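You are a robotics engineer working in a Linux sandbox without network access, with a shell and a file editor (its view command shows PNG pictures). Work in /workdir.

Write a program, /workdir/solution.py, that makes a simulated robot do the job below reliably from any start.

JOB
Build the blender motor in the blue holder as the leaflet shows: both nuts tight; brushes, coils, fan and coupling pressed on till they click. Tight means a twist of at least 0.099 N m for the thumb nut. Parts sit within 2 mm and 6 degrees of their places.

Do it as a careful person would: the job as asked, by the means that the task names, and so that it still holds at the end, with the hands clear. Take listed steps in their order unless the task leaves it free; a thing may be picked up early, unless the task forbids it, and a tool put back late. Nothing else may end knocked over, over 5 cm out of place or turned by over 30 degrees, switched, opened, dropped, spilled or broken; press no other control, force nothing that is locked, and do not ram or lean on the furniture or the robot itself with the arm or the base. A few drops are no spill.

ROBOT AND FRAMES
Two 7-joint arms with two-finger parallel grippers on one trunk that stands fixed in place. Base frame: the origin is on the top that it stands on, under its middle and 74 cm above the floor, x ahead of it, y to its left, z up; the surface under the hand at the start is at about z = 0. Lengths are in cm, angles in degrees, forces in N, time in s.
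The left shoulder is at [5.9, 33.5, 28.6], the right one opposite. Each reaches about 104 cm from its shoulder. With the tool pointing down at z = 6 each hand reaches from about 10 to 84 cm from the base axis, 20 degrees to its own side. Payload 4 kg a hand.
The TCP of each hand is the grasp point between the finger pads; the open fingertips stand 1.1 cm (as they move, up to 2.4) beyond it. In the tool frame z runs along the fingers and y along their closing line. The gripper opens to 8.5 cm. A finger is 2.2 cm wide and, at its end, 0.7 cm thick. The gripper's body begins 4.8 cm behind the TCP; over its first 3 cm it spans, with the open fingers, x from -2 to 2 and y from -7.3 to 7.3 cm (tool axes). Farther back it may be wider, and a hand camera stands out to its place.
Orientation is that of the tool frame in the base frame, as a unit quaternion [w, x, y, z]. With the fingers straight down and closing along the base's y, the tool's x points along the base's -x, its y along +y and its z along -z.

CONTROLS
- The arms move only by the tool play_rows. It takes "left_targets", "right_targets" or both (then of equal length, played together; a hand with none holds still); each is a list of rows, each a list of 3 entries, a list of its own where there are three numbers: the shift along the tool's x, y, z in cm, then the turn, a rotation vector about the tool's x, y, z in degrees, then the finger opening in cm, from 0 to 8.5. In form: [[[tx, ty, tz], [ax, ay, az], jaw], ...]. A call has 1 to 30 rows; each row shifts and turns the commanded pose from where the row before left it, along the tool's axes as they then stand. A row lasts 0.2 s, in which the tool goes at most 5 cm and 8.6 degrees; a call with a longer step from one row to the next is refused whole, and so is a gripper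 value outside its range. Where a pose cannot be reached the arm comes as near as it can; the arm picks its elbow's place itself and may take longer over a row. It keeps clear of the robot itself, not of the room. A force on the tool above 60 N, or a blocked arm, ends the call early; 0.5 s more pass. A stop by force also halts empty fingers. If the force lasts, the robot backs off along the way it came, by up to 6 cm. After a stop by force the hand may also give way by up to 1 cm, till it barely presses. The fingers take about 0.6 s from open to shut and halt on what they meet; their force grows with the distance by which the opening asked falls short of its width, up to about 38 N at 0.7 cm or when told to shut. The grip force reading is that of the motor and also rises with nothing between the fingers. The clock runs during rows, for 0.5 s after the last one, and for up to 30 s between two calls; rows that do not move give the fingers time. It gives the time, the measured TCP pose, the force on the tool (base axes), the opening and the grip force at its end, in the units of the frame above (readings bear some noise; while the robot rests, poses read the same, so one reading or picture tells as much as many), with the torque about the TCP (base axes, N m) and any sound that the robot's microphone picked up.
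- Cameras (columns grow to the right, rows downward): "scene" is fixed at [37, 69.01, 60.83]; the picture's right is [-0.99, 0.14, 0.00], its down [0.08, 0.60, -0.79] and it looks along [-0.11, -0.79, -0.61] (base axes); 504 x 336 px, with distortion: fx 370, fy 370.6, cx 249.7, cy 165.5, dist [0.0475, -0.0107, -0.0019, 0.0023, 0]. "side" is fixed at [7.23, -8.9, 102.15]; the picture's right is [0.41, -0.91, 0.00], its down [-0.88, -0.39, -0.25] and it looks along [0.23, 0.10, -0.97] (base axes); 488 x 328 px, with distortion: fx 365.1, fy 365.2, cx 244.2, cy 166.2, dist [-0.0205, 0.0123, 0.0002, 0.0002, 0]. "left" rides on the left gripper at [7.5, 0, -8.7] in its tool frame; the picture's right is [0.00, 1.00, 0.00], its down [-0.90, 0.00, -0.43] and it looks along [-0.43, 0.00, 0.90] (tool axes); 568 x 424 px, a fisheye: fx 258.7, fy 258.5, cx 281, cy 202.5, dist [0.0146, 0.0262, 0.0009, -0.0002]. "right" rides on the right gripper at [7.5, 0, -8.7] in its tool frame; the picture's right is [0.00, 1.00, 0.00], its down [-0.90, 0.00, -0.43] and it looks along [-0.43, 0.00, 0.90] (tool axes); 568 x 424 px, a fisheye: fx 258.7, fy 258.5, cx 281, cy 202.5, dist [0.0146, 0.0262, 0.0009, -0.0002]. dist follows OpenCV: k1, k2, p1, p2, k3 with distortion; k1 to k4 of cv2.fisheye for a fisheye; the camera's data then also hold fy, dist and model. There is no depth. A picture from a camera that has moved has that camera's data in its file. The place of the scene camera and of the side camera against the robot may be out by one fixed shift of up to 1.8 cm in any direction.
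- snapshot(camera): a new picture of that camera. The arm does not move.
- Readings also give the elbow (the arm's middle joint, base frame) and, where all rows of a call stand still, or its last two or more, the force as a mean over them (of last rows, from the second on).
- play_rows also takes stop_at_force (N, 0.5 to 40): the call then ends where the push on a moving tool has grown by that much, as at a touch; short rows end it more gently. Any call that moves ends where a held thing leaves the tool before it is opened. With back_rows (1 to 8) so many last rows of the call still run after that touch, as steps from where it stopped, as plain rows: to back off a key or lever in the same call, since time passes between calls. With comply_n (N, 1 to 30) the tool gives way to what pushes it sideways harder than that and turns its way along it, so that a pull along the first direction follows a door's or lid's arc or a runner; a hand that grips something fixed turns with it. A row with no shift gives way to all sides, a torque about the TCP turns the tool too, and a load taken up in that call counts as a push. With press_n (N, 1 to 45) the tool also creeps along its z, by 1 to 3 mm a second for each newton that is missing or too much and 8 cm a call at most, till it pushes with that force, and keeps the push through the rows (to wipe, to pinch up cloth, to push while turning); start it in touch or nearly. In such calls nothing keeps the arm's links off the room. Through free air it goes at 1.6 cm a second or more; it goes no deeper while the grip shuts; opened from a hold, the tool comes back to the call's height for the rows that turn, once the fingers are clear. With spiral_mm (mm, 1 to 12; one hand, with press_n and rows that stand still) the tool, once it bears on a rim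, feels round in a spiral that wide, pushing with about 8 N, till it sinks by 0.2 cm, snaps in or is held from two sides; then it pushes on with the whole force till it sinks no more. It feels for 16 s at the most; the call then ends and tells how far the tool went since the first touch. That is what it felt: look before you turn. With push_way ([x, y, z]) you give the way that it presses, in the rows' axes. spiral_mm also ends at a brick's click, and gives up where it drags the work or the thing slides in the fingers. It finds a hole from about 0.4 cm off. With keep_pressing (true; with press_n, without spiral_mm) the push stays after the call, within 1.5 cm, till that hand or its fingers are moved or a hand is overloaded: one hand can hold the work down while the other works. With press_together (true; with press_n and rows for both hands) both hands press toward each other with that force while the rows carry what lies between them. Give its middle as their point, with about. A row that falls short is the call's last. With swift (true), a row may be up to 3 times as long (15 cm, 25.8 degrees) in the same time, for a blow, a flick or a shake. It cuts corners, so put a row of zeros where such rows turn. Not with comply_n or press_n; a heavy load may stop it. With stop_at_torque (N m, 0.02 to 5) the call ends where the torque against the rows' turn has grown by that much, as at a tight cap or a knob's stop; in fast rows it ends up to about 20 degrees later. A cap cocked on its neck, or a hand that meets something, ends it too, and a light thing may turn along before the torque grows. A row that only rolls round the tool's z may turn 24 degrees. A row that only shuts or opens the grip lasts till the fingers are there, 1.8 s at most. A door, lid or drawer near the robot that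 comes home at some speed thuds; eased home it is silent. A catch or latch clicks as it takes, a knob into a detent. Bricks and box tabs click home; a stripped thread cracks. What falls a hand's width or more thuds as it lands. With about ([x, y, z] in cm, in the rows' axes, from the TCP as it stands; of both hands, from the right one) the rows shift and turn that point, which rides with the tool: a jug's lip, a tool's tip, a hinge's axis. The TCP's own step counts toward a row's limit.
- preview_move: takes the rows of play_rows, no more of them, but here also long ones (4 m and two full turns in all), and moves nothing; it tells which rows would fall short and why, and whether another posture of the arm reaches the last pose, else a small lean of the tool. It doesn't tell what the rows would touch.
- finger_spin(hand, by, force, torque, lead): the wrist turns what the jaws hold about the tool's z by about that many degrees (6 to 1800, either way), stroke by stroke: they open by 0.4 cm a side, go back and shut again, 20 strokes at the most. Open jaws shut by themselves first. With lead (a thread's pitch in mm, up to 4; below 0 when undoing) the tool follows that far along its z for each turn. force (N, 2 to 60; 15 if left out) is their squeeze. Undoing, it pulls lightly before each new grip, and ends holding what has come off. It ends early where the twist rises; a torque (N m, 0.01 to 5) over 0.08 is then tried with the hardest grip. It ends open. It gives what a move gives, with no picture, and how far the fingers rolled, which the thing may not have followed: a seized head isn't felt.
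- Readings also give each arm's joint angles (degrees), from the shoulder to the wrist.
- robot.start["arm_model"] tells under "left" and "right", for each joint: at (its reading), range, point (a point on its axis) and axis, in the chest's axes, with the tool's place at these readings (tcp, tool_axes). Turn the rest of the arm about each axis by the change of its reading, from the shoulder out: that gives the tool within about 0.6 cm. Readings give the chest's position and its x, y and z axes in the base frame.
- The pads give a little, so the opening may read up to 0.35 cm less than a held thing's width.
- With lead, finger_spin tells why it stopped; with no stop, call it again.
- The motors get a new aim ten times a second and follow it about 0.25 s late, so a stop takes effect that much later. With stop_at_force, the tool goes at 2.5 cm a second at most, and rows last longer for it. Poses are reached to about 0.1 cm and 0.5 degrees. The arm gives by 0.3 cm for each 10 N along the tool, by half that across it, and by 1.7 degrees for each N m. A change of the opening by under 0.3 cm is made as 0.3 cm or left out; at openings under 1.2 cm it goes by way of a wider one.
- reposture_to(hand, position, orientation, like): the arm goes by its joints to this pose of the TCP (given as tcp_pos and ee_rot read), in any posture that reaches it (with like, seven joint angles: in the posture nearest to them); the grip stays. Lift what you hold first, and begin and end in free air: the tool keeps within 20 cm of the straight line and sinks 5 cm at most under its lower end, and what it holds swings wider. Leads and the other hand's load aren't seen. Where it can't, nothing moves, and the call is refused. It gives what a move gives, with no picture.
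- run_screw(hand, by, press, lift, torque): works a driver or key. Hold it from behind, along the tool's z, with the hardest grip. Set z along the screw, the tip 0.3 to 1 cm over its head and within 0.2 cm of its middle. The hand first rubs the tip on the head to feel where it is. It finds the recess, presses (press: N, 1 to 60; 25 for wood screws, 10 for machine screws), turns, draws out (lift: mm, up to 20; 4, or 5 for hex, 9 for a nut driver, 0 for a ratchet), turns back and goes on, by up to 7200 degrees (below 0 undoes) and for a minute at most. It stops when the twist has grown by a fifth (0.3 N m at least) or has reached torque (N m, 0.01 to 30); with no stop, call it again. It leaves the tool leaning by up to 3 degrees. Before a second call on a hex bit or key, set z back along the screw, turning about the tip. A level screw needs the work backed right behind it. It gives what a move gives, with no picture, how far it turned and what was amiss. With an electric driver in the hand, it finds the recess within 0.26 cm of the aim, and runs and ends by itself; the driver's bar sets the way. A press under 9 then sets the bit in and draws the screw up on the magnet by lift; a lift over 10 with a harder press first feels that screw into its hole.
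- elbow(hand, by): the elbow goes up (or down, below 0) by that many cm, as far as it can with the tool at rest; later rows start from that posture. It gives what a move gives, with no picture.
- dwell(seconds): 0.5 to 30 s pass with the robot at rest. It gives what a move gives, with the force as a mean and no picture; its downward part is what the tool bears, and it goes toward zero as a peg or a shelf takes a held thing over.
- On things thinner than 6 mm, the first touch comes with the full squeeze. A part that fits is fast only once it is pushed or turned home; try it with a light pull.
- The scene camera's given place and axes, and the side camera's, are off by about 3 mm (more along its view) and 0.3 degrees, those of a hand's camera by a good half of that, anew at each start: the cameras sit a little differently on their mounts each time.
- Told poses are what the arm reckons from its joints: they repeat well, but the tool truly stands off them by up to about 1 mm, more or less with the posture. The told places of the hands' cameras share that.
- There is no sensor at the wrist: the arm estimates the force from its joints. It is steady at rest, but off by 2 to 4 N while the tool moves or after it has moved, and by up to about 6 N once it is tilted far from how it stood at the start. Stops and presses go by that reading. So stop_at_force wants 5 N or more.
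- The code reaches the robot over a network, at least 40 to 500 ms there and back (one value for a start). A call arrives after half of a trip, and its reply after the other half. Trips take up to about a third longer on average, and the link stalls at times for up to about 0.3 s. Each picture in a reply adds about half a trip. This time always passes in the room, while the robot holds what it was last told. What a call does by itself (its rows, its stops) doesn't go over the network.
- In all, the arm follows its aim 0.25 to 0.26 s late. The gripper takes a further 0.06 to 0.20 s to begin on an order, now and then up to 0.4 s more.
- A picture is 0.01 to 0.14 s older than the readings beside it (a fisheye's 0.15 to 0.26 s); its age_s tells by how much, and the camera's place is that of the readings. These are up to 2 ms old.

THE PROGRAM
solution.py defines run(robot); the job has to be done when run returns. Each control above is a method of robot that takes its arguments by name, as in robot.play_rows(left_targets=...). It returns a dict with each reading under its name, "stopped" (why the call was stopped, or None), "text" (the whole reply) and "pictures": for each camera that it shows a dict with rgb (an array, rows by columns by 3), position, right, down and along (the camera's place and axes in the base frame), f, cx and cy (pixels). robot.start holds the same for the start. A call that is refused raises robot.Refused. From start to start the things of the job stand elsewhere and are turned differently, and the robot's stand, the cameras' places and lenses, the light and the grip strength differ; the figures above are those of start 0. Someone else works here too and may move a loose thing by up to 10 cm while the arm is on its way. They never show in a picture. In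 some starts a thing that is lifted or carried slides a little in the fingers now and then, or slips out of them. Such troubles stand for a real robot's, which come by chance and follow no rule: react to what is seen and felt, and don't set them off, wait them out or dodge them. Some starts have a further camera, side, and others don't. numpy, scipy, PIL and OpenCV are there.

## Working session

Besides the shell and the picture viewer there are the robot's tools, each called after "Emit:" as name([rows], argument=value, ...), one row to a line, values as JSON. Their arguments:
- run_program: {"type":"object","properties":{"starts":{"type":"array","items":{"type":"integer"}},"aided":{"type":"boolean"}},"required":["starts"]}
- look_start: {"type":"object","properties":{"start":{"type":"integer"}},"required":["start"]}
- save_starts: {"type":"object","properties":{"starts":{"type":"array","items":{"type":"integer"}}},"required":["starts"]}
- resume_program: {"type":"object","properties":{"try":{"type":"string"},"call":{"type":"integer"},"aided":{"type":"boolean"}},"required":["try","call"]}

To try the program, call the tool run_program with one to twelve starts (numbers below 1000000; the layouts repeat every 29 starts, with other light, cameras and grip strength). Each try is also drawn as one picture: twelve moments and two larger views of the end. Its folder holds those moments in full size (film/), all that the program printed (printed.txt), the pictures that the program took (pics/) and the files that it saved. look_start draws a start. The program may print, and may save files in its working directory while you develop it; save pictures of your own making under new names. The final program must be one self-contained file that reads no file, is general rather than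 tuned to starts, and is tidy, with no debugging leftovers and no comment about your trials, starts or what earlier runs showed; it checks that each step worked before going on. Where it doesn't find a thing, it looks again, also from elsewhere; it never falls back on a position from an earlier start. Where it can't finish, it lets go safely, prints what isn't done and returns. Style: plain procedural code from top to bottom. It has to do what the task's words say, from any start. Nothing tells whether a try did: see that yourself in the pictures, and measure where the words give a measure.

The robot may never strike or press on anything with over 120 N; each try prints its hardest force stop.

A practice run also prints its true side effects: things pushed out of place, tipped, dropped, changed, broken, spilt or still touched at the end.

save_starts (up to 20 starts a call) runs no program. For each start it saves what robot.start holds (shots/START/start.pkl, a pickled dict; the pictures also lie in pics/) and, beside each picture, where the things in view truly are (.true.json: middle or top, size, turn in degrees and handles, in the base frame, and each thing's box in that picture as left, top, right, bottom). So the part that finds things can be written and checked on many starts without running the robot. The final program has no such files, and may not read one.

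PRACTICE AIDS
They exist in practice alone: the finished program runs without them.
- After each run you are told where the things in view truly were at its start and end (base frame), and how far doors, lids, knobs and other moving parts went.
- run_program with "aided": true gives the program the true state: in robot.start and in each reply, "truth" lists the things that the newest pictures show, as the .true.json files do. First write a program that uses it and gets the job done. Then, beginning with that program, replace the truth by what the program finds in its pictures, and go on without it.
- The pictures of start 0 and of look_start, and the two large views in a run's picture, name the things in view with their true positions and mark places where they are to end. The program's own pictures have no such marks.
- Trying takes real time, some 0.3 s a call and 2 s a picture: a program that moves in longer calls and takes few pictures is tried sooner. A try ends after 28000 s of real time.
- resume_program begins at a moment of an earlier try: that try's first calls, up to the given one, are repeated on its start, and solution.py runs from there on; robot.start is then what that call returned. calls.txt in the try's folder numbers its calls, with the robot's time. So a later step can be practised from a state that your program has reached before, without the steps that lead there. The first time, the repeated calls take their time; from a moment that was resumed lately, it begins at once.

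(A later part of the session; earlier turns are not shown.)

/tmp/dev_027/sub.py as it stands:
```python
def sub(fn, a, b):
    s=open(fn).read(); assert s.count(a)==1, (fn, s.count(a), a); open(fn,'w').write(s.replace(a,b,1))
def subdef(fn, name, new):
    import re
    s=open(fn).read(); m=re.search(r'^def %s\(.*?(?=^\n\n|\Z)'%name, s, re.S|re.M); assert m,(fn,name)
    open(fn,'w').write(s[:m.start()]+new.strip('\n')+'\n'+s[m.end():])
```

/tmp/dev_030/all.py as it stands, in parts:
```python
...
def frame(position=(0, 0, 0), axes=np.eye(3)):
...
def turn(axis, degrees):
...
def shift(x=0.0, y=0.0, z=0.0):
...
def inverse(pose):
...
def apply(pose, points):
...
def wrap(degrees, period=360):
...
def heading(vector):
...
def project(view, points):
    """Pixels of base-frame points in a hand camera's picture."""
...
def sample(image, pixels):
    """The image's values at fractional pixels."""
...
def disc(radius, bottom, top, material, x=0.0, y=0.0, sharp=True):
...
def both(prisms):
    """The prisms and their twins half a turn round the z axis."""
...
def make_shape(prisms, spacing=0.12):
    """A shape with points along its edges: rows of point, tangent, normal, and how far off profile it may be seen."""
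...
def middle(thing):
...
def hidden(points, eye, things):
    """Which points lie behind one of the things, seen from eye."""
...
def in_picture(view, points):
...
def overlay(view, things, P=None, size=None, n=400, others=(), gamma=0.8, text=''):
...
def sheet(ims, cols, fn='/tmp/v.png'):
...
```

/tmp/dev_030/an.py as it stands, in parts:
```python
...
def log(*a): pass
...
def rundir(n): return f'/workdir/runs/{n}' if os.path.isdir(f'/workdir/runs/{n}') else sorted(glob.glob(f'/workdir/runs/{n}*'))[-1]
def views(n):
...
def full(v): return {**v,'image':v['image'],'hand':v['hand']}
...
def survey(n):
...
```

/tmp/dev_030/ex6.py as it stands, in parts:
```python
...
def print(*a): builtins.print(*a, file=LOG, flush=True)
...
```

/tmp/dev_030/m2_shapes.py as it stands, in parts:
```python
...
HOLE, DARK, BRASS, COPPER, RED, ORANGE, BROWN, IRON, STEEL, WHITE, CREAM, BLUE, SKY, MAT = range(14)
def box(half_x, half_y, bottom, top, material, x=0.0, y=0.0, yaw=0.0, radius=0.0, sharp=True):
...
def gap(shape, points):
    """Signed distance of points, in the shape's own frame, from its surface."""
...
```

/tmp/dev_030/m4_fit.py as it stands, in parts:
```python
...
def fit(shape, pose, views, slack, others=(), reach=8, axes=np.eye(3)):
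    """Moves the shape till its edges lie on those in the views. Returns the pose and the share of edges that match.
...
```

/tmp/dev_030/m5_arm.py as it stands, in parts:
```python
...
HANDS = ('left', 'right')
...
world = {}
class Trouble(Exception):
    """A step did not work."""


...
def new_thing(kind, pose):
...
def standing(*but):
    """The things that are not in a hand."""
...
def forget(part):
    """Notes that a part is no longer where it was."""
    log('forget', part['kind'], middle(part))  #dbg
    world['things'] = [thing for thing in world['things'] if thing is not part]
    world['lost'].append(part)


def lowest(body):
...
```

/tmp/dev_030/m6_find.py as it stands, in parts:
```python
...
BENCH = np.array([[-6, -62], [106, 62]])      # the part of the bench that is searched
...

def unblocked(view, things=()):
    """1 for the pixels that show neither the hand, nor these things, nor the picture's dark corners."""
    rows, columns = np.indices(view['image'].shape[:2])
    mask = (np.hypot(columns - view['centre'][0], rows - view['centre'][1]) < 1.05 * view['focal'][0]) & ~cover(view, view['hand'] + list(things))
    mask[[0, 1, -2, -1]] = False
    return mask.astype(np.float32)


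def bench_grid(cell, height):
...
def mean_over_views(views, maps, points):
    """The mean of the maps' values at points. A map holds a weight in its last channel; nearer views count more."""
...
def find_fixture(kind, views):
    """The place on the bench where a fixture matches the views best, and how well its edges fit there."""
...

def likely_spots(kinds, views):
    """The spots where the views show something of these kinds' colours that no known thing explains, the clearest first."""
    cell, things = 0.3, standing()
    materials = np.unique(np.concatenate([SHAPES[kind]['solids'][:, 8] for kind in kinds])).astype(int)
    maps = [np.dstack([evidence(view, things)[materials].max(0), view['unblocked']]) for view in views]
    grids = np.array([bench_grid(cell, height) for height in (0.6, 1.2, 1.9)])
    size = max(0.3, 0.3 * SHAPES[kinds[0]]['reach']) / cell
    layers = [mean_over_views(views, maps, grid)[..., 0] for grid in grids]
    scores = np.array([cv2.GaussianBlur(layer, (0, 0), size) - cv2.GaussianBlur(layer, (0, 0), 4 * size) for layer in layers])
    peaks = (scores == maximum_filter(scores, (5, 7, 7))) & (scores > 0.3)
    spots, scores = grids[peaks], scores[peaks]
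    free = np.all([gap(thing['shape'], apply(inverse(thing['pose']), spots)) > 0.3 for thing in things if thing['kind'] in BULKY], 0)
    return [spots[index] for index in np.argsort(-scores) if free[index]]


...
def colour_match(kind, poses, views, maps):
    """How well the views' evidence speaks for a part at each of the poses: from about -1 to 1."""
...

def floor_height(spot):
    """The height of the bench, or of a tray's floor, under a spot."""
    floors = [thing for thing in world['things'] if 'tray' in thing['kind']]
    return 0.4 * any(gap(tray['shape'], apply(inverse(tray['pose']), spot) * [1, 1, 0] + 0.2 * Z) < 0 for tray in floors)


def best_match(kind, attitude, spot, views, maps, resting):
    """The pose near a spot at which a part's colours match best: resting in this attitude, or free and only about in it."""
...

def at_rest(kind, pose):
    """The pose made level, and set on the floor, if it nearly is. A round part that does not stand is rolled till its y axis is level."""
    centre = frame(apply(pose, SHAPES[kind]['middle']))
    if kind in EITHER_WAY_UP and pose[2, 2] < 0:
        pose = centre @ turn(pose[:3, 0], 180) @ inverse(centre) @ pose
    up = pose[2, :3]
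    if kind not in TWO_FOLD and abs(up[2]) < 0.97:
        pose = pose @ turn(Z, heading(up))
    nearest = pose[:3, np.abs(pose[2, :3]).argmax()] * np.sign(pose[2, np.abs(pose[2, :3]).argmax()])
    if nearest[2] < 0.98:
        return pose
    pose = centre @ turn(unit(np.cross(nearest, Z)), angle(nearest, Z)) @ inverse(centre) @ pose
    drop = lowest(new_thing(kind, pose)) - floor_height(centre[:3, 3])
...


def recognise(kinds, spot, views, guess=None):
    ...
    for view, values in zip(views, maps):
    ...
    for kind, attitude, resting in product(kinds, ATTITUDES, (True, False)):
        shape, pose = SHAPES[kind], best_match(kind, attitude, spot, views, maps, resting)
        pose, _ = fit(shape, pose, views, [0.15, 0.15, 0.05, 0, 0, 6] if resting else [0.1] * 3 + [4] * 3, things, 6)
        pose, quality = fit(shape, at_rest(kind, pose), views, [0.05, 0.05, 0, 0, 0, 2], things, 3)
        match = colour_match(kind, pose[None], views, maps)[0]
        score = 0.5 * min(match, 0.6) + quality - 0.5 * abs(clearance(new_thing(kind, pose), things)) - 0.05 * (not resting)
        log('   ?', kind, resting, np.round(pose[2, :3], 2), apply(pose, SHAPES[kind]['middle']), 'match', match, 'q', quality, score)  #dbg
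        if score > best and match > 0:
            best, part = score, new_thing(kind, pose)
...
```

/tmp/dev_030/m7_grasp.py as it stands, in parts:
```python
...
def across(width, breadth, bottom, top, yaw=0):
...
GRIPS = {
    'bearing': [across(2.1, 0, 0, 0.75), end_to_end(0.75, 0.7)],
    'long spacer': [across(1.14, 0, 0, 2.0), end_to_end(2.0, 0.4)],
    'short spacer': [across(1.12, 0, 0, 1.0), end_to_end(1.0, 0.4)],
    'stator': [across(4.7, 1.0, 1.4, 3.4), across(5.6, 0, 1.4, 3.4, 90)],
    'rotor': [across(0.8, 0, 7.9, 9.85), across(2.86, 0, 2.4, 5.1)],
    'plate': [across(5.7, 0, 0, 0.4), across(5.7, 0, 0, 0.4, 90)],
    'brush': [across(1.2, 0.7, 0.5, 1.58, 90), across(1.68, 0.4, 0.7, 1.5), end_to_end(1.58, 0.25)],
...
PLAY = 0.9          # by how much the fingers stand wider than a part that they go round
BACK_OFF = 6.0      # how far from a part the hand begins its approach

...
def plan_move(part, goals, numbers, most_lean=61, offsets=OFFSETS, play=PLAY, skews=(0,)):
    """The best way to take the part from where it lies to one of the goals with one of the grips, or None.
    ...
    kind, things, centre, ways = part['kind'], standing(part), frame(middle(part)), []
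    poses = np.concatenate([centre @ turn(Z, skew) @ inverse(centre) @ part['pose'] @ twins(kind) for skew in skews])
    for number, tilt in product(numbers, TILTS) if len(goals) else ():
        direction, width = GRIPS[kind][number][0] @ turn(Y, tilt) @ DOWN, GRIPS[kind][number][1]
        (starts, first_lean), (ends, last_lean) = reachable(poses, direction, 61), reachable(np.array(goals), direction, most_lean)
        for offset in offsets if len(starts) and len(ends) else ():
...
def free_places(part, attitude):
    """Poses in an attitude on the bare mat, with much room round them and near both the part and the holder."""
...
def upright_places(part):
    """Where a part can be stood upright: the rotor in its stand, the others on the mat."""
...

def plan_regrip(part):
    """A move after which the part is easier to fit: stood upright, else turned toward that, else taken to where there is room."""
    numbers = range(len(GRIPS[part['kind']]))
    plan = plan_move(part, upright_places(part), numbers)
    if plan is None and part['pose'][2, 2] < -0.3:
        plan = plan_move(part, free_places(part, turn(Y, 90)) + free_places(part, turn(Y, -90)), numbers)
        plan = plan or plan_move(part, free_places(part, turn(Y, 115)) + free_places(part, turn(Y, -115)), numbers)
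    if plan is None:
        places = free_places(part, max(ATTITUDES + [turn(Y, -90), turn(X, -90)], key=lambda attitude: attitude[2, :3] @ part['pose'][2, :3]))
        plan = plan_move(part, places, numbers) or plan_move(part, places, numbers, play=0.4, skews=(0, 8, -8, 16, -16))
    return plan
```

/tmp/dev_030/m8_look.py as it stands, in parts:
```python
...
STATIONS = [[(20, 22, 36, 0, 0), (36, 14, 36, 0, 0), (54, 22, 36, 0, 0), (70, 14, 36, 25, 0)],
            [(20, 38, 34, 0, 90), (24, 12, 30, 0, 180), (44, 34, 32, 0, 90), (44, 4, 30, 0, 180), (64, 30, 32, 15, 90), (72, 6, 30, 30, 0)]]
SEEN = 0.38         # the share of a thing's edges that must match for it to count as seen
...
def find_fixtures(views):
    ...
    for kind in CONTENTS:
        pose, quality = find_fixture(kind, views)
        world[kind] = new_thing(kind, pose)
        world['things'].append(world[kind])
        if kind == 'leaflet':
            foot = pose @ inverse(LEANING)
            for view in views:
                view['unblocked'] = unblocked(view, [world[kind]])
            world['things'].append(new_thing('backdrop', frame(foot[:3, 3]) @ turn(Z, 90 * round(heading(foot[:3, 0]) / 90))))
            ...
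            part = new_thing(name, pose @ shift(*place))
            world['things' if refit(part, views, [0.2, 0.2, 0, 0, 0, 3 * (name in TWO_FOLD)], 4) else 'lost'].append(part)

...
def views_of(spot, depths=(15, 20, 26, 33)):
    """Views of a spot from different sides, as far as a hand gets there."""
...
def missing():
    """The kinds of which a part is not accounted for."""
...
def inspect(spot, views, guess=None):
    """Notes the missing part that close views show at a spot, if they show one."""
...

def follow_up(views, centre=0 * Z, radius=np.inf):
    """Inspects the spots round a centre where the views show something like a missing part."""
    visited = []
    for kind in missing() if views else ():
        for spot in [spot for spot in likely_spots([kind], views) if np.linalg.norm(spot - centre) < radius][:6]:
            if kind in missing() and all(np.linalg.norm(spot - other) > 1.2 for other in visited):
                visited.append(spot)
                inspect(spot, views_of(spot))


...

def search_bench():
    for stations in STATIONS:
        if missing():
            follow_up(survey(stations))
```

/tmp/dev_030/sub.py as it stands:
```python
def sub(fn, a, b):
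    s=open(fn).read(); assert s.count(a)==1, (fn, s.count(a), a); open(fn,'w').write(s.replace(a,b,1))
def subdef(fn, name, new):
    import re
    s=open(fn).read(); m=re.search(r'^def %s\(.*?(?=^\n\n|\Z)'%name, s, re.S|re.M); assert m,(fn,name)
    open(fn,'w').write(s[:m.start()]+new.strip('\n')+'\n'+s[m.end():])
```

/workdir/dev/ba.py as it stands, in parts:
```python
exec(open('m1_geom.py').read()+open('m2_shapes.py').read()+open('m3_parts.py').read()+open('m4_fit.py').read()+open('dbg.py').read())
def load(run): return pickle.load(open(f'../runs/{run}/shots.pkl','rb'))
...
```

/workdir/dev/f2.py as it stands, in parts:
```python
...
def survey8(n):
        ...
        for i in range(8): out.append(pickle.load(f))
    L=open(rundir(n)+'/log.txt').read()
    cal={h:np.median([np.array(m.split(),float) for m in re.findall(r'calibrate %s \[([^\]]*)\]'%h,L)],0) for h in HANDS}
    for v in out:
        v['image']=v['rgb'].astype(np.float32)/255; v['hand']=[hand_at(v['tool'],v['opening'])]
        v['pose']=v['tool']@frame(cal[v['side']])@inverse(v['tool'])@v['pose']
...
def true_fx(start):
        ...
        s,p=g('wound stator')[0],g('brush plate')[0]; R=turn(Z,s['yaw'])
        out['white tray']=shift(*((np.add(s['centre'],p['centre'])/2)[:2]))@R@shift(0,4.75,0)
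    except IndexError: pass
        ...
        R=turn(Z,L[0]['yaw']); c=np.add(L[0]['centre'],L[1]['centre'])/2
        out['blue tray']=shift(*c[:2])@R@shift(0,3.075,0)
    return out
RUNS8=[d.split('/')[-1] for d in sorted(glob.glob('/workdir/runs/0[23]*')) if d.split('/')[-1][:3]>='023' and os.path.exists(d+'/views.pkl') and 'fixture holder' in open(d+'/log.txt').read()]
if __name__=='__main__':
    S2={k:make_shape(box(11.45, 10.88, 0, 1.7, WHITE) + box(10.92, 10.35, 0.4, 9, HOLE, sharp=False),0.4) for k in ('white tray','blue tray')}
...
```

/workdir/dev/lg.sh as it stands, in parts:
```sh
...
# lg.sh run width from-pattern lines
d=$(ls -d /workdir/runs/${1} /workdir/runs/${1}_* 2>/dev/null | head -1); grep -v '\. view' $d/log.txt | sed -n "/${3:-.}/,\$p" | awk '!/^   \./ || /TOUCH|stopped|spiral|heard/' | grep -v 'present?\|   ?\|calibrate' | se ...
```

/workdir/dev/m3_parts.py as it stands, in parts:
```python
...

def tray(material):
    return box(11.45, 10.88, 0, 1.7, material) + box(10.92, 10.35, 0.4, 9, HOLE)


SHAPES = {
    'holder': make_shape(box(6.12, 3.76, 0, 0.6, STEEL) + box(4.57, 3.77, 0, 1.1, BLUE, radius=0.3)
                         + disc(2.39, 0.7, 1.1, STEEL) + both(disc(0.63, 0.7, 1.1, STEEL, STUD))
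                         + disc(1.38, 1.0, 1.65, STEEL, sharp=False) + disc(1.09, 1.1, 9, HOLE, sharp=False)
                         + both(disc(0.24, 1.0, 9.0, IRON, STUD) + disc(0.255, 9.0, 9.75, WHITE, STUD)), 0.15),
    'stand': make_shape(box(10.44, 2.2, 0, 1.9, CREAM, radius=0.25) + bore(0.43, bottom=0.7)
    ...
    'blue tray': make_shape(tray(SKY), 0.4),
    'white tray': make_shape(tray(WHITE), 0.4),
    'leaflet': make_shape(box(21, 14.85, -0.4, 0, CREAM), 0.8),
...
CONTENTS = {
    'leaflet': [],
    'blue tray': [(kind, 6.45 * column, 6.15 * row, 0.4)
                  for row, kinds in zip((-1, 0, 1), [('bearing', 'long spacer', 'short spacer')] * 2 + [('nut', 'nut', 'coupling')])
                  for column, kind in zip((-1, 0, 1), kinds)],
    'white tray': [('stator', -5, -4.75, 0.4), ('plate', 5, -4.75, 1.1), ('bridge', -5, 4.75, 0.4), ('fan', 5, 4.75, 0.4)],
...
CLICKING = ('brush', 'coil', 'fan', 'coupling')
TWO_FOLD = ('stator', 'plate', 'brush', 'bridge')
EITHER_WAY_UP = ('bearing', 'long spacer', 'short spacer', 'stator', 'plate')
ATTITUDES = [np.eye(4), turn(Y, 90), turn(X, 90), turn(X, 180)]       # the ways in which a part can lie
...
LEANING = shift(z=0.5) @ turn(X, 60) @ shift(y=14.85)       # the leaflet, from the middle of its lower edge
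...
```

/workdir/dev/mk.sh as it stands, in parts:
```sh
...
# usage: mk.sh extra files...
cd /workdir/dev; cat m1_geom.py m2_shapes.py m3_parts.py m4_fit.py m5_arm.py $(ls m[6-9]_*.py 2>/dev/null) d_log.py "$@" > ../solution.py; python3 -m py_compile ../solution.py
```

View /tmp/v.png

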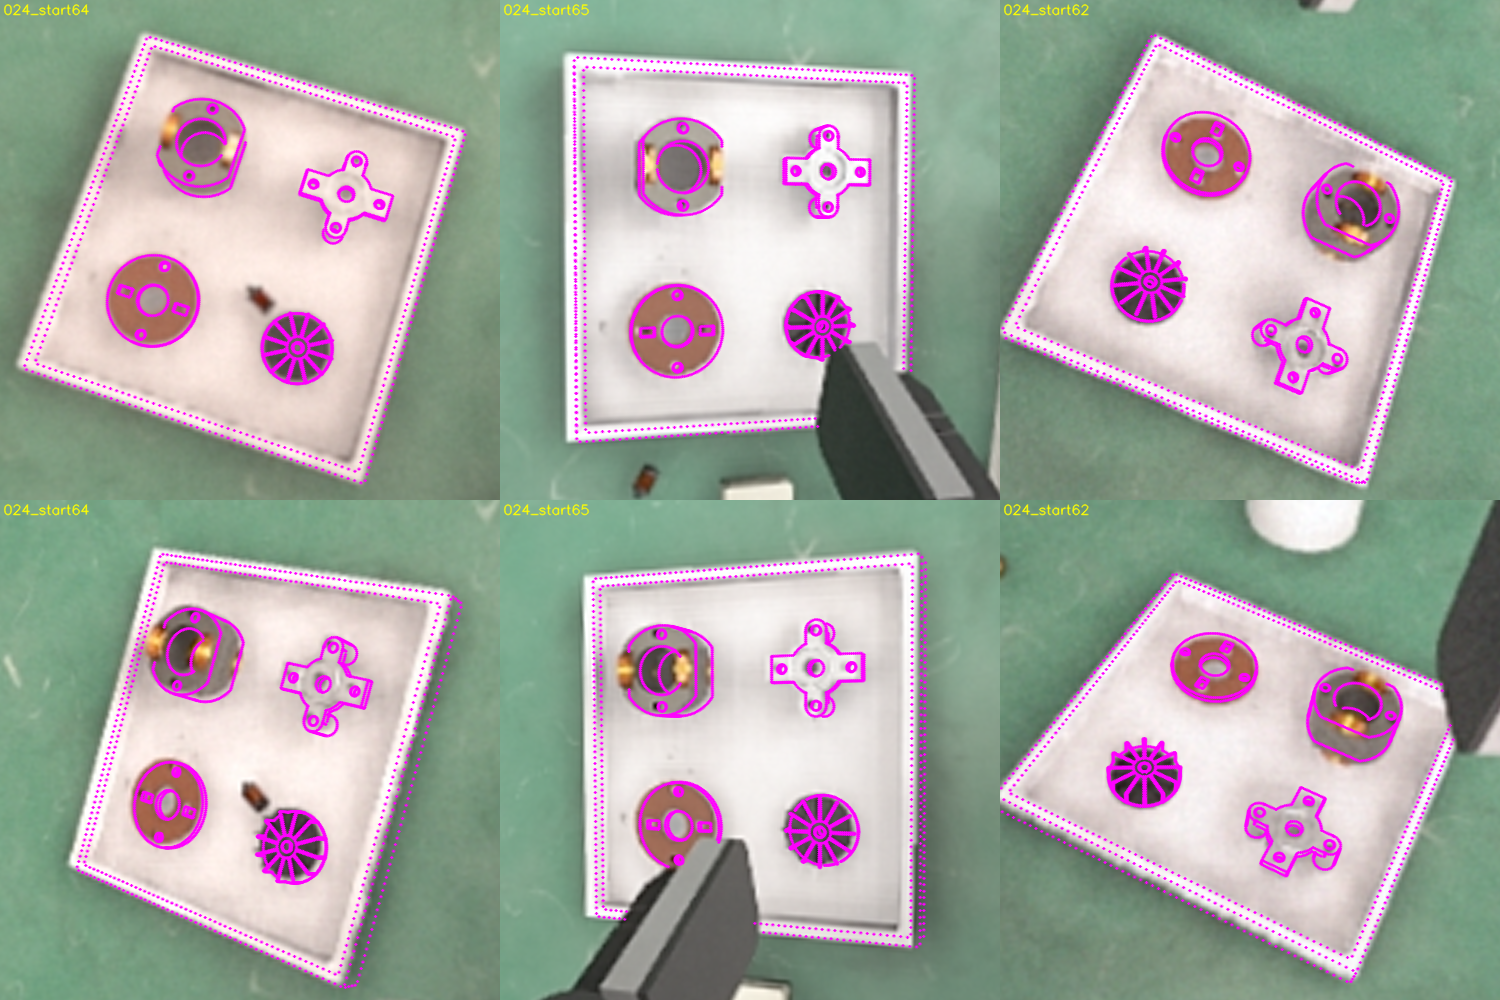

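```bash
cd /workdir/dev; cat > f4.py <<'EOF'
exec(open('f2.py').read().replace("__main__","x"))
D=np.arange(-1.6,1.01,0.05); H=np.arange(-0.3,3.2,0.05)
acc={}
for n in RUNS8[::2]:
    V,fx=survey8(n); T=true_fx(int(n.split('start')[1]))
    leaf=new_thing('leaflet',fx['leaflet'][1]@LEANING)
    for k in T:
      for v in V:
        eye=v['pose'][:3,3]
        if np.linalg.norm(eye-T[k][:3,3])>62: continue
        g=cv2.GaussianBlur(v['image'],(0,0),0.5); mag=np.sqrt((cv2.Sobel(g,-1,1,0)**2+cv2.Sobel(g,-1,0,1)**2).sum(2))/8
        mag=mag/(maximum_filter(mag,5)+0.03)
        for s,(half,other) in enumerate(((11.45,10.88),(10.88,11.45))*2):
            R=T[k]@turn(Z,90*s)
            for a in np.linspace(-0.85,0.85,9)*other:
                c=apply(R,[half,a,1.0])
                if not in_picture(v,c) or hidden(c[None]+Z,eye,v['hand']+[leaf])[0]: continue
                P=apply(R,np.stack(np.broadcast_arrays(half+D[None],a,H[:,None]),-1))
                way=(eye-c)@R[:3,:3]; ang=np.degrees(np.arctan2(way[0],way[2]))
                b=int(np.clip((ang+60)//20,0,5))
                m=sample(mag,project(v,P)); e=acc.setdefault((k,s%2,b),[0,0]); e[0]=e[0]+m; e[1]+=1
ims=[]
for k in ('white tray','blue tray'):
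    for s in (0,1):
        M=sum(acc[k,s,b][0]/acc[k,s,b][1] for b in range(6) if (k,s,b) in acc and acc[k,s,b][1]>20)
        im=cv2.applyColorMap((np.clip(M/M.max(),0,1)**2*255).astype(np.uint8)[::-1],cv2.COLORMAP_JET); im=cv2.resize(im,None,fx=7,fy=7,interpolation=cv2.INTER_NEAREST)
        px=lambda d,z:(int(((d-D[0])/0.05+0.5)*7),int((len(H)-0.5-(z-H[0])/0.05)*7))
        for z in (0,1,2,3): cv2.line(im,px(-1.6,z),px(1,z),(255,255,255),1)
        for d in (-1,0): cv2.line(im,px(d,-0.3),px(d,3.2),(255,255,255),1)
        cv2.putText(im,k+str(s),(5,15),0,0.5,(255,255,255)); ims.append(im)
        pk=np.argwhere((M==maximum_filter(M,7))&(M>0.6*M.max())); print(k,s,[(round(D[j],2),round(H[i],2),round(M[i,j],2)) for i,j in pk])
sheet(ims,4)
EOF
python3 f4.py | sed 's/np.float64//g; s/np.float32//g'
```

```text
white tray 0 [((0.85), (-0.0), (2.43)), ((-0.8), (0.25), (2.53)), ((-0.15), (0.7), (2.74)), ((-0.75), (1.5), (2.6)), ((0.1), (1.7), (3.92)), ((-1.25), (2.9), (2.45))]
white tray 1 [((0.55), (-0.3), (1.99)), ((-0.5), (0.25), (2.48)), ((-1.35), (0.8), (2.0)), ((-0.15), (0.95), (2.32)), ((1.0), (1.0), (2.14)), ((-0.95), (1.55), (2.35)), ((0.3), (1.8), (2.82)), ((-1.6), (2.2), (1.69)), ((-0.4), (2.5), (2.51)), ((0.95), (2.95), (1.7)), ((0.35), (3.15), (1.74))]
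blue tray 0 [((0.9), (-0.1), (2.23)), ((-0.75), (0.15), (2.62)), ((-0.2), (0.8), (2.78)), ((-0.7), (1.45), (2.99)), ((0.15), (1.55), (3.7)), ((-0.45), (2.3), (2.4))]
blue tray 1 [((-0.4), (-0.15), (2.36)), ((0.0), (0.7), (2.65)), ((-0.7), (1.5), (2.67)), ((0.2), (1.65), (3.66)), ((-0.3), (2.35), (2.66)), ((-1.1), (3.15), (2.25))]
```

View /tmp/v.png

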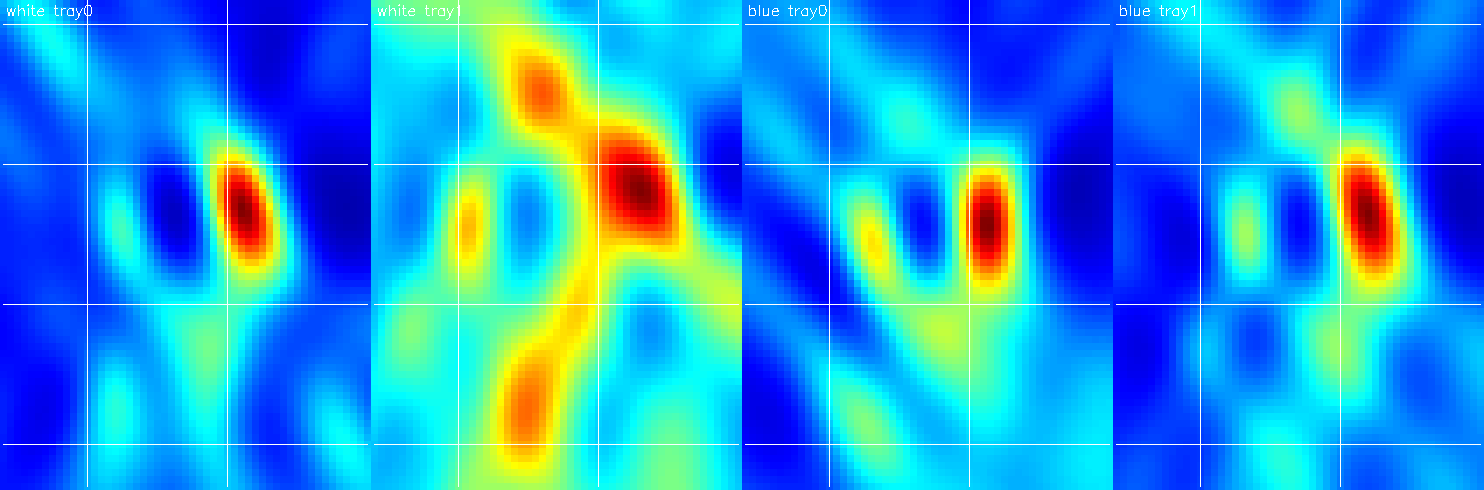

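```bash
cd /workdir/dev; cat > f5.py <<'EOF'
exec(open('f2.py').read().replace("__main__","x"))
ims=[]
for n in ('031_start116','031_start121'):
    V=views(n); T=true_fx(int(n.split('start')[1])); c=apply(T['white tray'],[5,-4.75,0.8])
    L=open(rundir(n)+'/log.txt').read(); first=int(re.search(r'\. view (\d+)',L[L.index('step brush'):]).group(1))
    good=[v for v in V[first:] if np.linalg.norm(v['pose'][:3,3]-c)<30 and np.linalg.norm(project(v,c)-v['centre'])<200]
    good.sort(key=lambda v:np.linalg.norm(v['pose'][:3,3]-c))
    post={'shape':make_shape(disc(1.6,0.4,1.1,STEEL,5,-4.75)),'pose':T['white tray']}
    for v in good[:4]: ims.append(overlay(full(v),[post],size=8,n=300))
sheet(ims,4)
EOF
python3 f5.py
```

```text
(no output)
```

View /tmp/v.png

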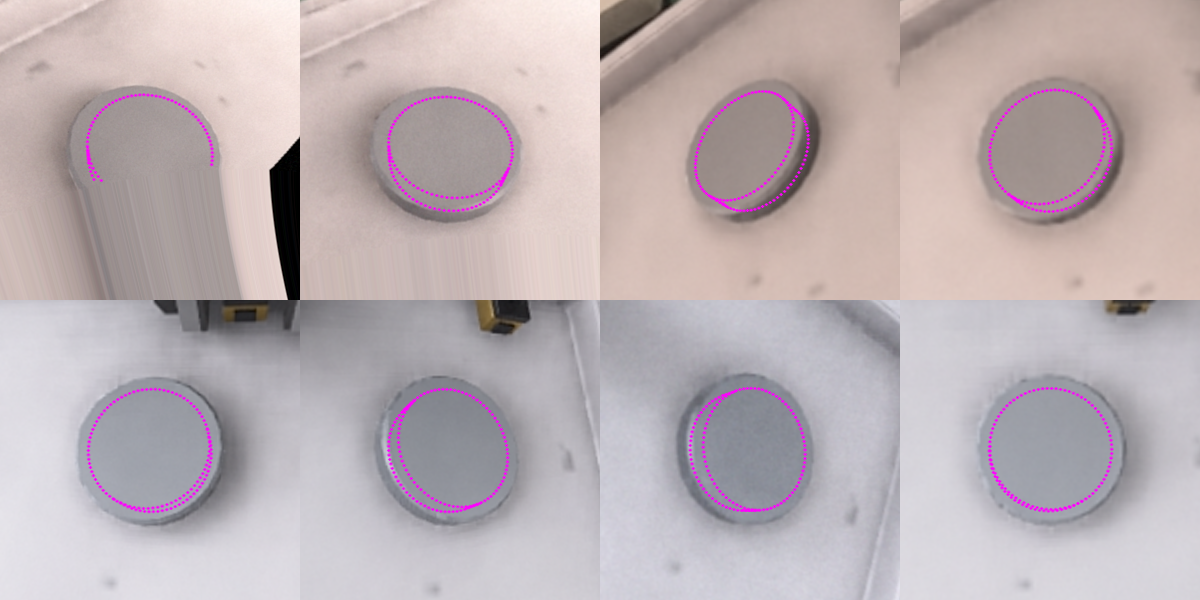

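```bash
cd /workdir/dev; rm -rf /tmp/dev_031; cp -r /workdir/dev /tmp/dev_031; cat > /tmp/ed.py <<'EOF'
from sub import *
subdef('m3_parts.py','tray','''
def tray(material):
    """A tray with walls that lean outward."""
    prisms = box(10.98, 10.41, 0, 0.4, material)
    for out, half, bottom, top, sharp in ((11.0, 0.25, 0.3, 1.5, False), (11.17, 0.36, 1.5, 1.62, True)):
        prisms += both(box(half, out - 0.57 + half, bottom, top, material, x=out, sharp=sharp)
                       + box(out + half, half, bottom, top, material, y=out - 0.57, sharp=sharp))
    return prisms
''')
sub('m3_parts.py',"make_shape(tray(WHITE), 0.4)","make_shape(tray(WHITE) + disc(1.92, 0.3, 1.1, STEEL, 5, -4.75, sharp=False), 0.4)")
EOF
PYTHONPATH=. python3 /tmp/ed.py; cat > f6.py <<'EOF'
exec(open('f2.py').read().replace("__main__","x"))
E={}
for n in RUNS8:
    V,fx=survey8(n); T=true_fx(int(n.split('start')[1])); row=n.ljust(13)
    leaf=new_thing('leaflet',fx['leaflet'][1]@LEANING)
    for k in T:
        err=lambda p:(np.linalg.norm((p-T[k])[:2,3]),abs(wrap(heading(p[:3,0])-heading(T[k][:3,0]))))
        p2,q2=fit(SHAPES[k],fx[k][0],V,[0.4,0.4,0,0,0,2],[leaf])
        offs=[];qs=[]
        for name,*place in CONTENTS[k]:
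            a=p2@shift(*place); b,q=fit(SHAPES[name],a,V,[0.4,0.4,0,0,0,0],[leaf,new_thing(k,p2)],7); offs.append((b-a)[:3,3]); qs.append(q)
        p3=frame(np.median(offs,0))@p2
        E.setdefault(k,[]).append([*err(fx[k][1]),*err(p2),q2,err(p3)[0],min(qs)])
for k in E:
    print(k,'old pos,yaw | new pos,yaw,q | with contents, min q'); e=np.array(E[k]); print(' mean',e.mean(0)); print(' max ',e.max(0)); print(' min ',e.min(0))
EOF
python3 f6.py; for k in leaflet "blue tray" stand holder; do echo $k $(grep -h "^fixture $k" ../runs/02[3-9]*/log.txt ../runs/03*/log.txt | awk '{print $NF}' | sort -n | head -4) "| colour" $(grep -h "^fixture $k" ../runs/02[3-9]*/log.txt ../runs/03*/log.txt | sed 's/fixture [a-z ]*//' | awk '{print $1}' | sort -n | head -4); done
```

```text
white tray old pos,yaw | new pos,yaw,q | with contents, min q
 mean [0.378 0.275 0.287 0.255 0.649 0.146 0.547]
 max  [0.923 0.743 0.438 0.808 0.822 0.287 0.639]
 min  [0.059 0.002 0.047 0.002 0.517 0.005 0.442]
blue tray old pos,yaw | new pos,yaw,q | with contents, min q
 mean [0.158 0.261 0.132 0.264 0.685 0.155 0.592]
 max  [0.357 0.642 0.275 0.679 0.805 0.364 0.687]
 min  [0.028 0.001 0.026 0.021 0.539 0.064 0.452]
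leaflet 0.543 0.554 0.555 0.556 | colour 1.293 1.338 1.341 1.347
blue tray 0.443 0.447 0.452 0.457 | colour 1.928 2.018 2.018 2.018
stand 0.478 0.523 0.524 0.532 | colour 1.593 1.713 1.716 1.723
holder 0.542 0.545 0.548 0.561 | colour 1.469 1.472 1.477 1.557
```

```bash
cd /workdir/dev; cat > /tmp/ed.py <<'EOF'
from sub import *
subdef('m6_find.py','floor_height','''
def floor_height(spot):
    """The height of what a part at this spot would rest on."""
    column = spot * [1, 1, 0] + np.arange(0.01, spot[2] + 0.5, 0.02)[:, None] * Z
    filled = np.min([gap(thing['shape'], apply(inverse(thing['pose']), column)) for thing in standing()], 0) < 0
    return column[filled, 2].max(initial=-0.01) + 0.01
''')
sub('m6_find.py','''    grids = np.array([bench_grid(cell, height) for height in (0.6, 1.2, 1.9)])
''','''    grids = np.array([bench_grid(cell, height) for height in (0.6, 1.2, 1.9)])
    relief = np.zeros(grids.shape[1:3], np.float32)
    for part in [thing for thing in things if thing['kind'] in BROAD]:
        points = apply(part['pose'], part['shape']['faces'][:, :3])
        np.maximum.at(relief, tuple(np.rint((points[:, :2] - BENCH[0]) / cell).astype(int).T), points[:, 2])
    grids[..., 2] += relief
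''')
sub('m3_parts.py',"TWO_FOLD = (","BROAD = ('stator', 'plate', 'bridge', 'fan')       # the parts on which another can lie\nTWO_FOLD = (")
sub('m6_find.py','''def at_rest(kind, pose):''','''def outline_match(kind, views, centre, radius):
    """The upright pose round a centre at which the views show most of the edges of a flat part's top."""
    cell, shape, floor = 0.1, SHAPES[kind], floor_height(centre)
    rims = shape['edges'][shape['edges'][:, 5] == 0]
    rims = rims[np.abs(rims[:, 2] - TOPS[kind]) < 0.01]
    margin = int(shape['reach'] / cell) + 1
    steps = cell * np.arange(-int(radius / cell) - margin, int(radius / cell) + margin + 1)
    grid = np.stack(np.meshgrid(centre[0] + steps, centre[1] + steps, [floor + TOPS[kind]], indexing='ij'), -1)[:, :, 0]
    grey = mean_over_views(views, [np.dstack([view['image'].mean(2), view['unblocked']]) for view in views], grid)[..., 0]
    slope_x, slope_y = np.gradient(cv2.GaussianBlur(grey, (0, 0), 0.7))
    directions, best = (slope_x + 1j * slope_y) ** 2 / (slope_x ** 2 + slope_y ** 2 + 0.008 ** 2), (-np.inf, None)
    inner = grid[margin:-margin, margin:-margin]
    for yaw in range(0, 180, 3):
        points, normals = apply(turn(Z, yaw), rims[:, :3]), apply(turn(Z, yaw), rims[:, 6:9])
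        score = sum((directions[i:i + len(inner), j:j + len(inner)] * complex(normal[0], -normal[1]) ** 2).real
                    for (i, j, _), normal in zip(np.rint(points / cell).astype(int) + margin, normals))
        if score.max() > best[0]:
            best = score.max(), shift(*inner.reshape(-1, 3)[score.argmax(), :2], floor) @ turn(Z, yaw)
    log('outline', kind, best[0] / len(rims), best[1][:3, 3], heading(best[1][:3, 0]))  #dbg
    return best[1]


def at_rest(kind, pose):''')
sub('m3_parts.py',"TWO_FOLD = (","TOPS = {'plate': 0.4, 'bridge': 1.9}       # the heights of their flat tops\nTWO_FOLD = (")
EOF
PYTHONPATH=. python3 /tmp/ed.py; cat > f7.py <<'EOF'
exec(open('f2.py').read().replace("__main__","x"))
import time
world['held']=dict.fromkeys(HANDS)
OUT=[]
def log(*a): OUT.append(a)
for n in RUNS8:
    V,fx=survey8(n); start=int(n.split('start')[1]); T=true_fx(start); row=n.ljust(13)
    if 'white tray' not in T: continue
    leaf=new_thing('leaflet',fx['leaflet'][1]@LEANING); tray=new_thing('white tray',T['white tray'])
    world['things']=[leaf,tray]
    for v in V: v['unblocked']=unblocked(v,[leaf])
    for name,*place in CONTENTS['white tray']:
        if name in TOPS:
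            true=T['white tray']@shift(*place); t0=time.time()
            p=outline_match(name,V,middle(tray),10) if name=='bridge' else outline_match(name,V,true[:3,3]+[0.7,-0.5,0],1.5)
            row+=' | %s %.2f err %.2f %4.0f z%.2f %.1fs'%(name,OUT[-1][2],np.linalg.norm((p-true)[:2,3]),wrap(heading(p[:3,0])-heading(true[:3,0]),180),p[2,3],time.time()-t0)
    print(row)
EOF
python3 f7.py
```

```text
023_start0    | plate 0.71 err 0.10   -2 z1.10 0.1s | bridge 0.57 err 0.22    1 z0.40 0.8s
023_start5    | plate 0.84 err 0.14    0 z1.10 0.1s | bridge 0.69 err 0.17    0 z0.40 0.8s
024_start59   | plate 0.78 err 0.00   -3 z1.10 0.1s | bridge 0.53 err 0.13    0 z0.40 0.8s
024_start60   | plate 0.72 err 0.22   -3 z1.10 0.1s | bridge 0.73 err 0.30    0 z0.40 0.8s
024_start61   | plate 0.73 err 0.20    0 z1.10 0.1s | bridge 0.55 err 0.12    0 z0.40 0.8s
024_start62   | plate 0.71 err 0.40    1 z1.10 0.1s | bridge 0.59 err 0.27   -2 z0.40 0.7s
024_start64   | plate 0.77 err 0.10    0 z1.10 0.1s | bridge 0.51 err 0.13    0 z0.40 0.7s
024_start65   | plate 0.74 err 0.32   -3 z1.10 0.1s | bridge 0.74 err 0.27    0 z0.40 0.7s
024_start66   | plate 0.76 err 0.22    3 z1.10 0.1s | bridge 0.63 err 0.33    0 z0.40 0.7s
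024_start67   | plate 0.71 err 0.10   -1 z1.10 0.1s | bridge 0.64 err 0.08   -1 z0.40 0.7s
024_start68   | plate 0.78 err 0.14   -5 z1.10 0.1s | bridge 0.67 err 0.16    1 z0.40 0.7s
024_start69   | plate 0.70 err 0.22   -2 z1.10 0.1s | bridge 0.60 err 0.07    1 z0.40 0.8s
024_start70   | plate 0.80 err 0.22   -2 z1.10 0.1s | bridge 0.57 err 0.08    1 z0.40 0.7s
024_start71   | plate 0.73 err 0.22    2 z1.10 0.1s | bridge 0.52 err 0.32   -1 z0.40 0.8s
025_start1    | plate 0.77 err 0.20   -3 z1.10 0.1s | bridge 0.68 err 0.16    0 z0.40 0.8s
025_start11   | plate 0.70 err 0.10   -5 z1.10 0.1s | bridge 0.53 err 0.09    1 z0.40 0.7s
027_start0    | plate 0.72 err 0.22    1 z1.10 0.1s | bridge 0.56 err 0.22    1 z0.40 0.8s
027_start1    | plate 0.75 err 0.10    0 z1.10 0.1s | bridge 0.72 err 0.16    0 z0.40 0.8s
027_start11   | plate 0.73 err 0.10   -2 z1.10 0.1s | bridge 0.53 err 0.09    1 z0.40 0.8s
027_start13   | plate 0.70 err 0.10   11 z1.10 0.1s | bridge 0.56 err 0.32    2 z0.40 0.7s
027_start2    | plate 0.75 err 0.14    0 z1.10 0.1s | bridge 0.58 err 0.11    0 z0.40 0.7s
027_start3    | plate 0.69 err 0.22  -24 z1.10 0.1s | bridge 0.53 err 0.12    0 z0.40 0.8s
027_start5    | plate 0.83 err 0.14    0 z1.10 0.1s | bridge 0.68 err 0.17    0 z0.40 0.8s
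027_start7    | plate 0.67 err 0.32    3 z1.10 0.1s | bridge 0.80 err 0.18    0 z0.40 0.8s
029_start1    | plate 0.75 err 0.22   -3 z1.10 0.1s | bridge 0.63 err 0.20    0 z0.40 0.8s
029_start13   | plate 0.73 err 0.10  -88 z1.10 0.1s | bridge 0.57 err 0.27    2 z0.40 0.8s
029_start2    | plate 0.77 err 0.10    0 z1.10 0.1s | bridge 0.63 err 0.21    0 z0.40 0.8s
029_start7    | plate 0.68 err 0.36   -3 z1.10 0.1s | bridge 0.81 err 0.18    0 z0.40 0.7s
030_start1    | plate 0.75 err 0.10   -3 z1.10 0.1s | bridge 0.71 err 0.20    0 z0.40 0.8s
030_start13   | plate 0.72 err 0.14   -4 z1.10 0.1s | bridge 0.67 err 0.27   -1 z0.40 0.8s
030_start2    | plate 0.72 err 0.00   87 z1.10 0.1s | bridge 0.65 err 0.21    0 z0.40 0.8s
030_start7    | plate 0.71 err 0.22   -3 z1.10 0.1s | bridge 0.82 err 0.18    0 z0.40 0.8s
031_start116  | plate 0.81 err 0.10    1 z1.10 0.1s | bridge 0.64 err 0.14    1 z0.40 0.7s
031_start119  | plate 0.71 err 0.20  -90 z1.10 0.1s | bridge 0.56 err 0.21    0 z0.40 0.8s
031_start121  | plate 0.80 err 0.20    0 z1.10 0.1s | bridge 0.65 err 0.11    0 z0.40 0.8s
031_start127  | plate 0.73 err 0.22   -2 z1.10 0.1s | bridge 0.67 err 0.07    1 z0.40 0.8s
031_start128  | plate 0.74 err 0.36    1 z1.10 0.1s | bridge 0.57 err 0.25    1 z0.40 0.8s
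031_start142  | plate 0.72 err 0.22    4 z1.10 0.1s | bridge 0.59 err 0.27    1 z0.40 0.8s
```

```bash
cd /workdir/dev; cat > /tmp/ed.py <<'EOF'
from sub import *
sub('m6_find.py','''        points = apply(part['pose'], part['shape']['faces'][:, :3])
        np.maximum.at(relief, tuple(np.rint((points[:, :2] - BENCH[0]) / cell).astype(int).T), points[:, 2])
''','''        points = apply(part['pose'], part['shape']['faces'][:, :3])
        cells = np.clip((points[:, :2] - BENCH[0]) / cell + 0.5, 0, np.array(relief.shape) - 1).astype(int)
        np.maximum.at(relief, tuple(cells.T), points[:, 2])
''')
sub('m6_find.py','''    return [spots[index] for index in np.argsort(-scores) if free[index]]
''','''    # On the white tray the bridge has no colour of its own.
    pale = [outline_match(kind, views, middle(world['white tray']), 10)[:3, 3] + Z] if kind == 'bridge' else []
    return pale + [spots[index] for index in np.argsort(-scores) if free[index]]
''')
sub('m6_find.py','''def likely_spots(kinds, views):
    """The spots where the views show something of these kinds' colours that no known thing explains, the clearest first."""''','''def likely_spots(kind, views):
    """The spots where the views show something of this kind's colours that no known thing explains, the clearest first."""''')
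sub('m6_find.py',"np.unique(np.concatenate([SHAPES[kind]['solids'][:, 8] for kind in kinds])).astype(int)","np.unique(SHAPES[kind]['solids'][:, 8]).astype(int)")
sub('m6_find.py',"SHAPES[kinds[0]]['reach']","SHAPES[kind]['reach']")
sub('m6_find.py','''        shape, pose = SHAPES[kind], best_match(kind, attitude, spot, views, maps, resting)
''','''        shape, lies_flat = SHAPES[kind], kind in TOPS and resting and attitude[2, 2] == 1
        if lies_flat:
            pose = outline_match(kind, views, outline_match(kind, views, spot, 2.5)[:3, 3] + Z, 0.6)
        else:
            pose = best_match(kind, attitude, spot, views, maps, resting)
''')
sub('m6_find.py','''        match = colour_match(kind, pose[None], views, maps)[0]
''','''        match = max(colour_match(kind, pose[None], views, maps)[0], 0.1 if lies_flat and kind == 'bridge' else 0)
''')
sub('m6_find.py',"if score > best and match > 0:","if score > best and match > 0 and quality > SEEN:")

sub('m8_look.py','''        pose, quality = find_fixture(kind, views)
''','''        pose, quality = find_fixture(kind, views)
        if quality < SEEN:
            views += survey(STATIONS[1])
            pose, quality = find_fixture(kind, views)
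        if quality < 0.8 * SEEN:
            raise Stuck('the %s was not found' % kind)
''')
sub('m8_look.py',"[0.2, 0.2, 0, 0, 0, 3 * (name in TWO_FOLD)], 4)","[0.35, 0.35, 0, 0, 0, 2 * (name in TWO_FOLD)], 6)")
subdef('m8_look.py','follow_up','''
def follow_up(views, centre=0 * Z, radius=np.inf):
    """Inspects the spots round a centre where the views show something like a missing part, but none twice."""
    for kind in missing() if views else ():
        for spot in [spot for spot in likely_spots(kind, views) if np.linalg.norm(spot - centre) < radius][:7]:
            if kind in missing() and all(np.linalg.norm((spot - other)[:2]) > 1.2 for other in world['inspected']):
                world['inspected'].append(spot)
                inspect(spot, views_of(spot))
''')
sub('m8_look.py','''def search_bench():
    for stations in STATIONS:
        if missing():
            follow_up(survey(stations))
''','''def search_bench(kind):
    """Looks all over the bench for a missing part: first at new spots only, and then at all."""
    for _ in range(2):
        for stations in STATIONS:
            follow_up(survey(stations))
            if kind not in missing():
                return
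        world['inspected'] = []
''')
sub('m5_arm.py','''    """A step did not work."""
''','''    """Something did not work, but may at another try."""


class Stuck(Exception):
    """The job cannot go on."""
''')
sub('m5_arm.py','''    world['lost'].append(part)
''','''    world['lost'].append(part)
    world['inspected'] = [spot for spot in world['inspected'] if np.linalg.norm(spot - middle(part)) > 3]
''')

sub('m7_grasp.py',"'plate': [across(5.7, 0, 0, 0.4), across(5.7, 0, 0, 0.4, 90)],","'plate': [across(5.63, 0, 0, 0.4, 9), across(5.63, 0, 0, 0.4, 99)],      # on two of its rim's facets")
sub('m7_grasp.py','''for skew in skews])
''','''for skew in skews])
    if kind in EITHER_WAY_UP and part['pose'][2, 2] < 0.5:
        poses = np.concatenate([poses, poses @ frame(part['shape']['middle']) @ turn(X, 180) @ frame(-part['shape']['middle'])])
''')
sub('m7_grasp.py',"BACK_OFF = 6.0 ","DROPS = (0, 0.35, 0.7)      # how high over the mat a part is let go where the fingertips would touch first\nBACK_OFF = 6.0 ")
subdef('m7_grasp.py','plan_regrip','''
def plan_regrip(part):
    """A move after which the part is easier to fit: stood upright, else turned toward that, else taken to where there is room."""
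    def first_plan(places, drops=DROPS[:1], **options):
        plans = (plan_move(part, [shift(z=drop) @ place for place in places], range(len(GRIPS[part['kind']])), **options) for drop in drops)
        return next(filter(None, plans), None)

    plan = first_plan(upright_places(part), DROPS[:1] if part['kind'] in ('brush', 'coil', 'rotor') else DROPS)
    if plan is None and part['pose'][2, 2] < -0.3:
        plan = first_plan(free_places(part, turn(Y, 90)) + free_places(part, turn(Y, -90)), DROPS)
    if plan is None:
        places = free_places(part, max(ATTITUDES + [turn(Y, -90), turn(X, -90)], key=lambda attitude: attitude[2, :3] @ part['pose'][2, :3]))
        plan = first_plan(places, DROPS) or first_plan(places, play=0.4, skews=(0, 8, -8, 16, -16))
    return plan
''')
EOF
PYTHONPATH=. python3 /tmp/ed.py; cat > p2.py <<'EOF'
exec(open('an.py').read())
import time
def log(*a): pass
def load(fn):
    d,kind,place,_=pickle.load(open(fn,'rb')); world.update(d); world['inspected']=[]
    for t in world['things']+world['lost']: t['shape']=SHAPES[t['kind']]
def first_world(n): return sorted(glob.glob(rundir(n)+'/world*.pkl'),key=lambda f:int(f.split('world')[-1][:-4]))[0]
if __name__=='__main__':
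  load(first_world(sys.argv[1])); spot=np.array(eval(sys.argv[2]),float); rnd=np.random.default_rng(1)
  for kind in sys.argv[3].split(',') if len(sys.argv)>3 else GRIPS:
    for name,att in zip(('up','Y90','X90','down'),ATTITUDES):
        if name=='X90' and kind not in TWO_FOLD or name=='down' and kind in EITHER_WAY_UP or name=='up' and kind not in ('plate','bridge','fan','rotor'): continue
        p=new_thing(kind,att); p['pose']=shift(*spot)@turn(Z,rnd.uniform(0,360))@shift(z=-lowest(p))@att
        world['things'].append(p); t0=time.time(); print(kind,name,end=': ')
        for k in range(4):
            plan=plan_regrip(p)
            if not plan: print('NONE',end=' '); break
            p['pose']=plan['goal']; drop=lowest(p); p['pose']=shift(z=-drop*(kind!='rotor' or p['pose'][2,2]<0.9))@p['pose']
            print(plan['hand'][0],'%.0f g%d t%d o%.1f c%.2f p%.1f'%plan['dbg'],'drop %.2f up %.1f'%(drop,p['pose'][2,2]),end=' > ')
            if p['pose'][2,2]>0.9: break
        world['things'].pop(); print(' %.0fs'%(time.time()-t0),flush=True)
EOF
python3 p2.py 031_start121 "(45,-12)"
```

```text
bearing Y90: NONE  38s
long spacer Y90: NONE  26s
short spacer Y90: NONE  26s
stator Y90: l 12 g0 t60 o-0.2 c0.55 p0.9 drop 0.00 up 1.0 >  4s
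stator X90: l 15 g1 t60 o-0.5 c0.29 p0.9 drop 0.00 up 1.0 >  1s
rotor up: l 0 g0 t0 o0.0 c0.97 p0.9 drop 0.00 up 1.0 >  45s
rotor Y90: r 1 g0 t-90 o0.0 c0.91 p0.9 drop 0.00 up 0.0 > l 1 g0 t-90 o0.0 c0.91 p0.9 drop 0.00 up 0.0 > l 1 g0 t-90 o0.0 c0.91 p0.9 drop 0.00 up 0.0 > l 1 g0 t-90 o0.0 c0.91 p0.9 drop 0.00 up 0.0 >  35s
rotor down: r 9 g1 t150 o0.2 c0.96 p0.9 drop 0.00 up 0.0 > l 1 g0 t90 o0.0 c0.91 p0.9 drop 0.00 up 0.0 > l 1 g0 t90 o0.0 c0.91 p0.9 drop 0.00 up 0.0 > l 1 g0 t90 o0.0 c0.91 p0.9 drop 0.00 up 0.0 >  31s
plate up: NONE  3s
plate Y90: l 2 g0 t-90 o0.0 c1.00 p0.9 drop 0.00 up 0.0 > r 15 g0 t-30 o-0.8 c0.27 p0.9 drop 0.00 up 1.0 >  1s
plate X90: r 3 g1 t90 o0.0 c1.00 p0.9 drop 0.00 up 0.0 > r 17 g1 t-30 o-0.8 c0.27 p0.9 drop 0.00 up 1.0 >  1s
brush Y90: NONE  4s
brush X90: NONE  5s
brush down: NONE  8s
bridge up: NONE  14s
bridge Y90: l 10 g0 t60 o-0.2 c0.89 p0.9 drop 0.00 up 1.0 >  1s
bridge X90: l 7 g1 t102 o-0.8 c0.62 p0.9 drop 0.00 up 0.0 > r 9 g1 t52 o0.2 c1.00 p0.9 drop 0.00 up 1.0 >  1s
bridge down: NONE  10s
nut Y90: NONE  15s
nut down: NONE  44s
coil Y90: NONE  13s
coil down: NONE  56s
fan up: NONE  26s
fan Y90: l 4 g0 t-90 o0.0 c0.48 p0.9 drop 0.00 up 0.0 > r 11 g0 t60 o0.8 c0.72 p0.9 drop 0.00 up 1.0 >  2s
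fan down: NONE  23s
coupling Y90: NONE  24s
coupling down: NONE  63s
```

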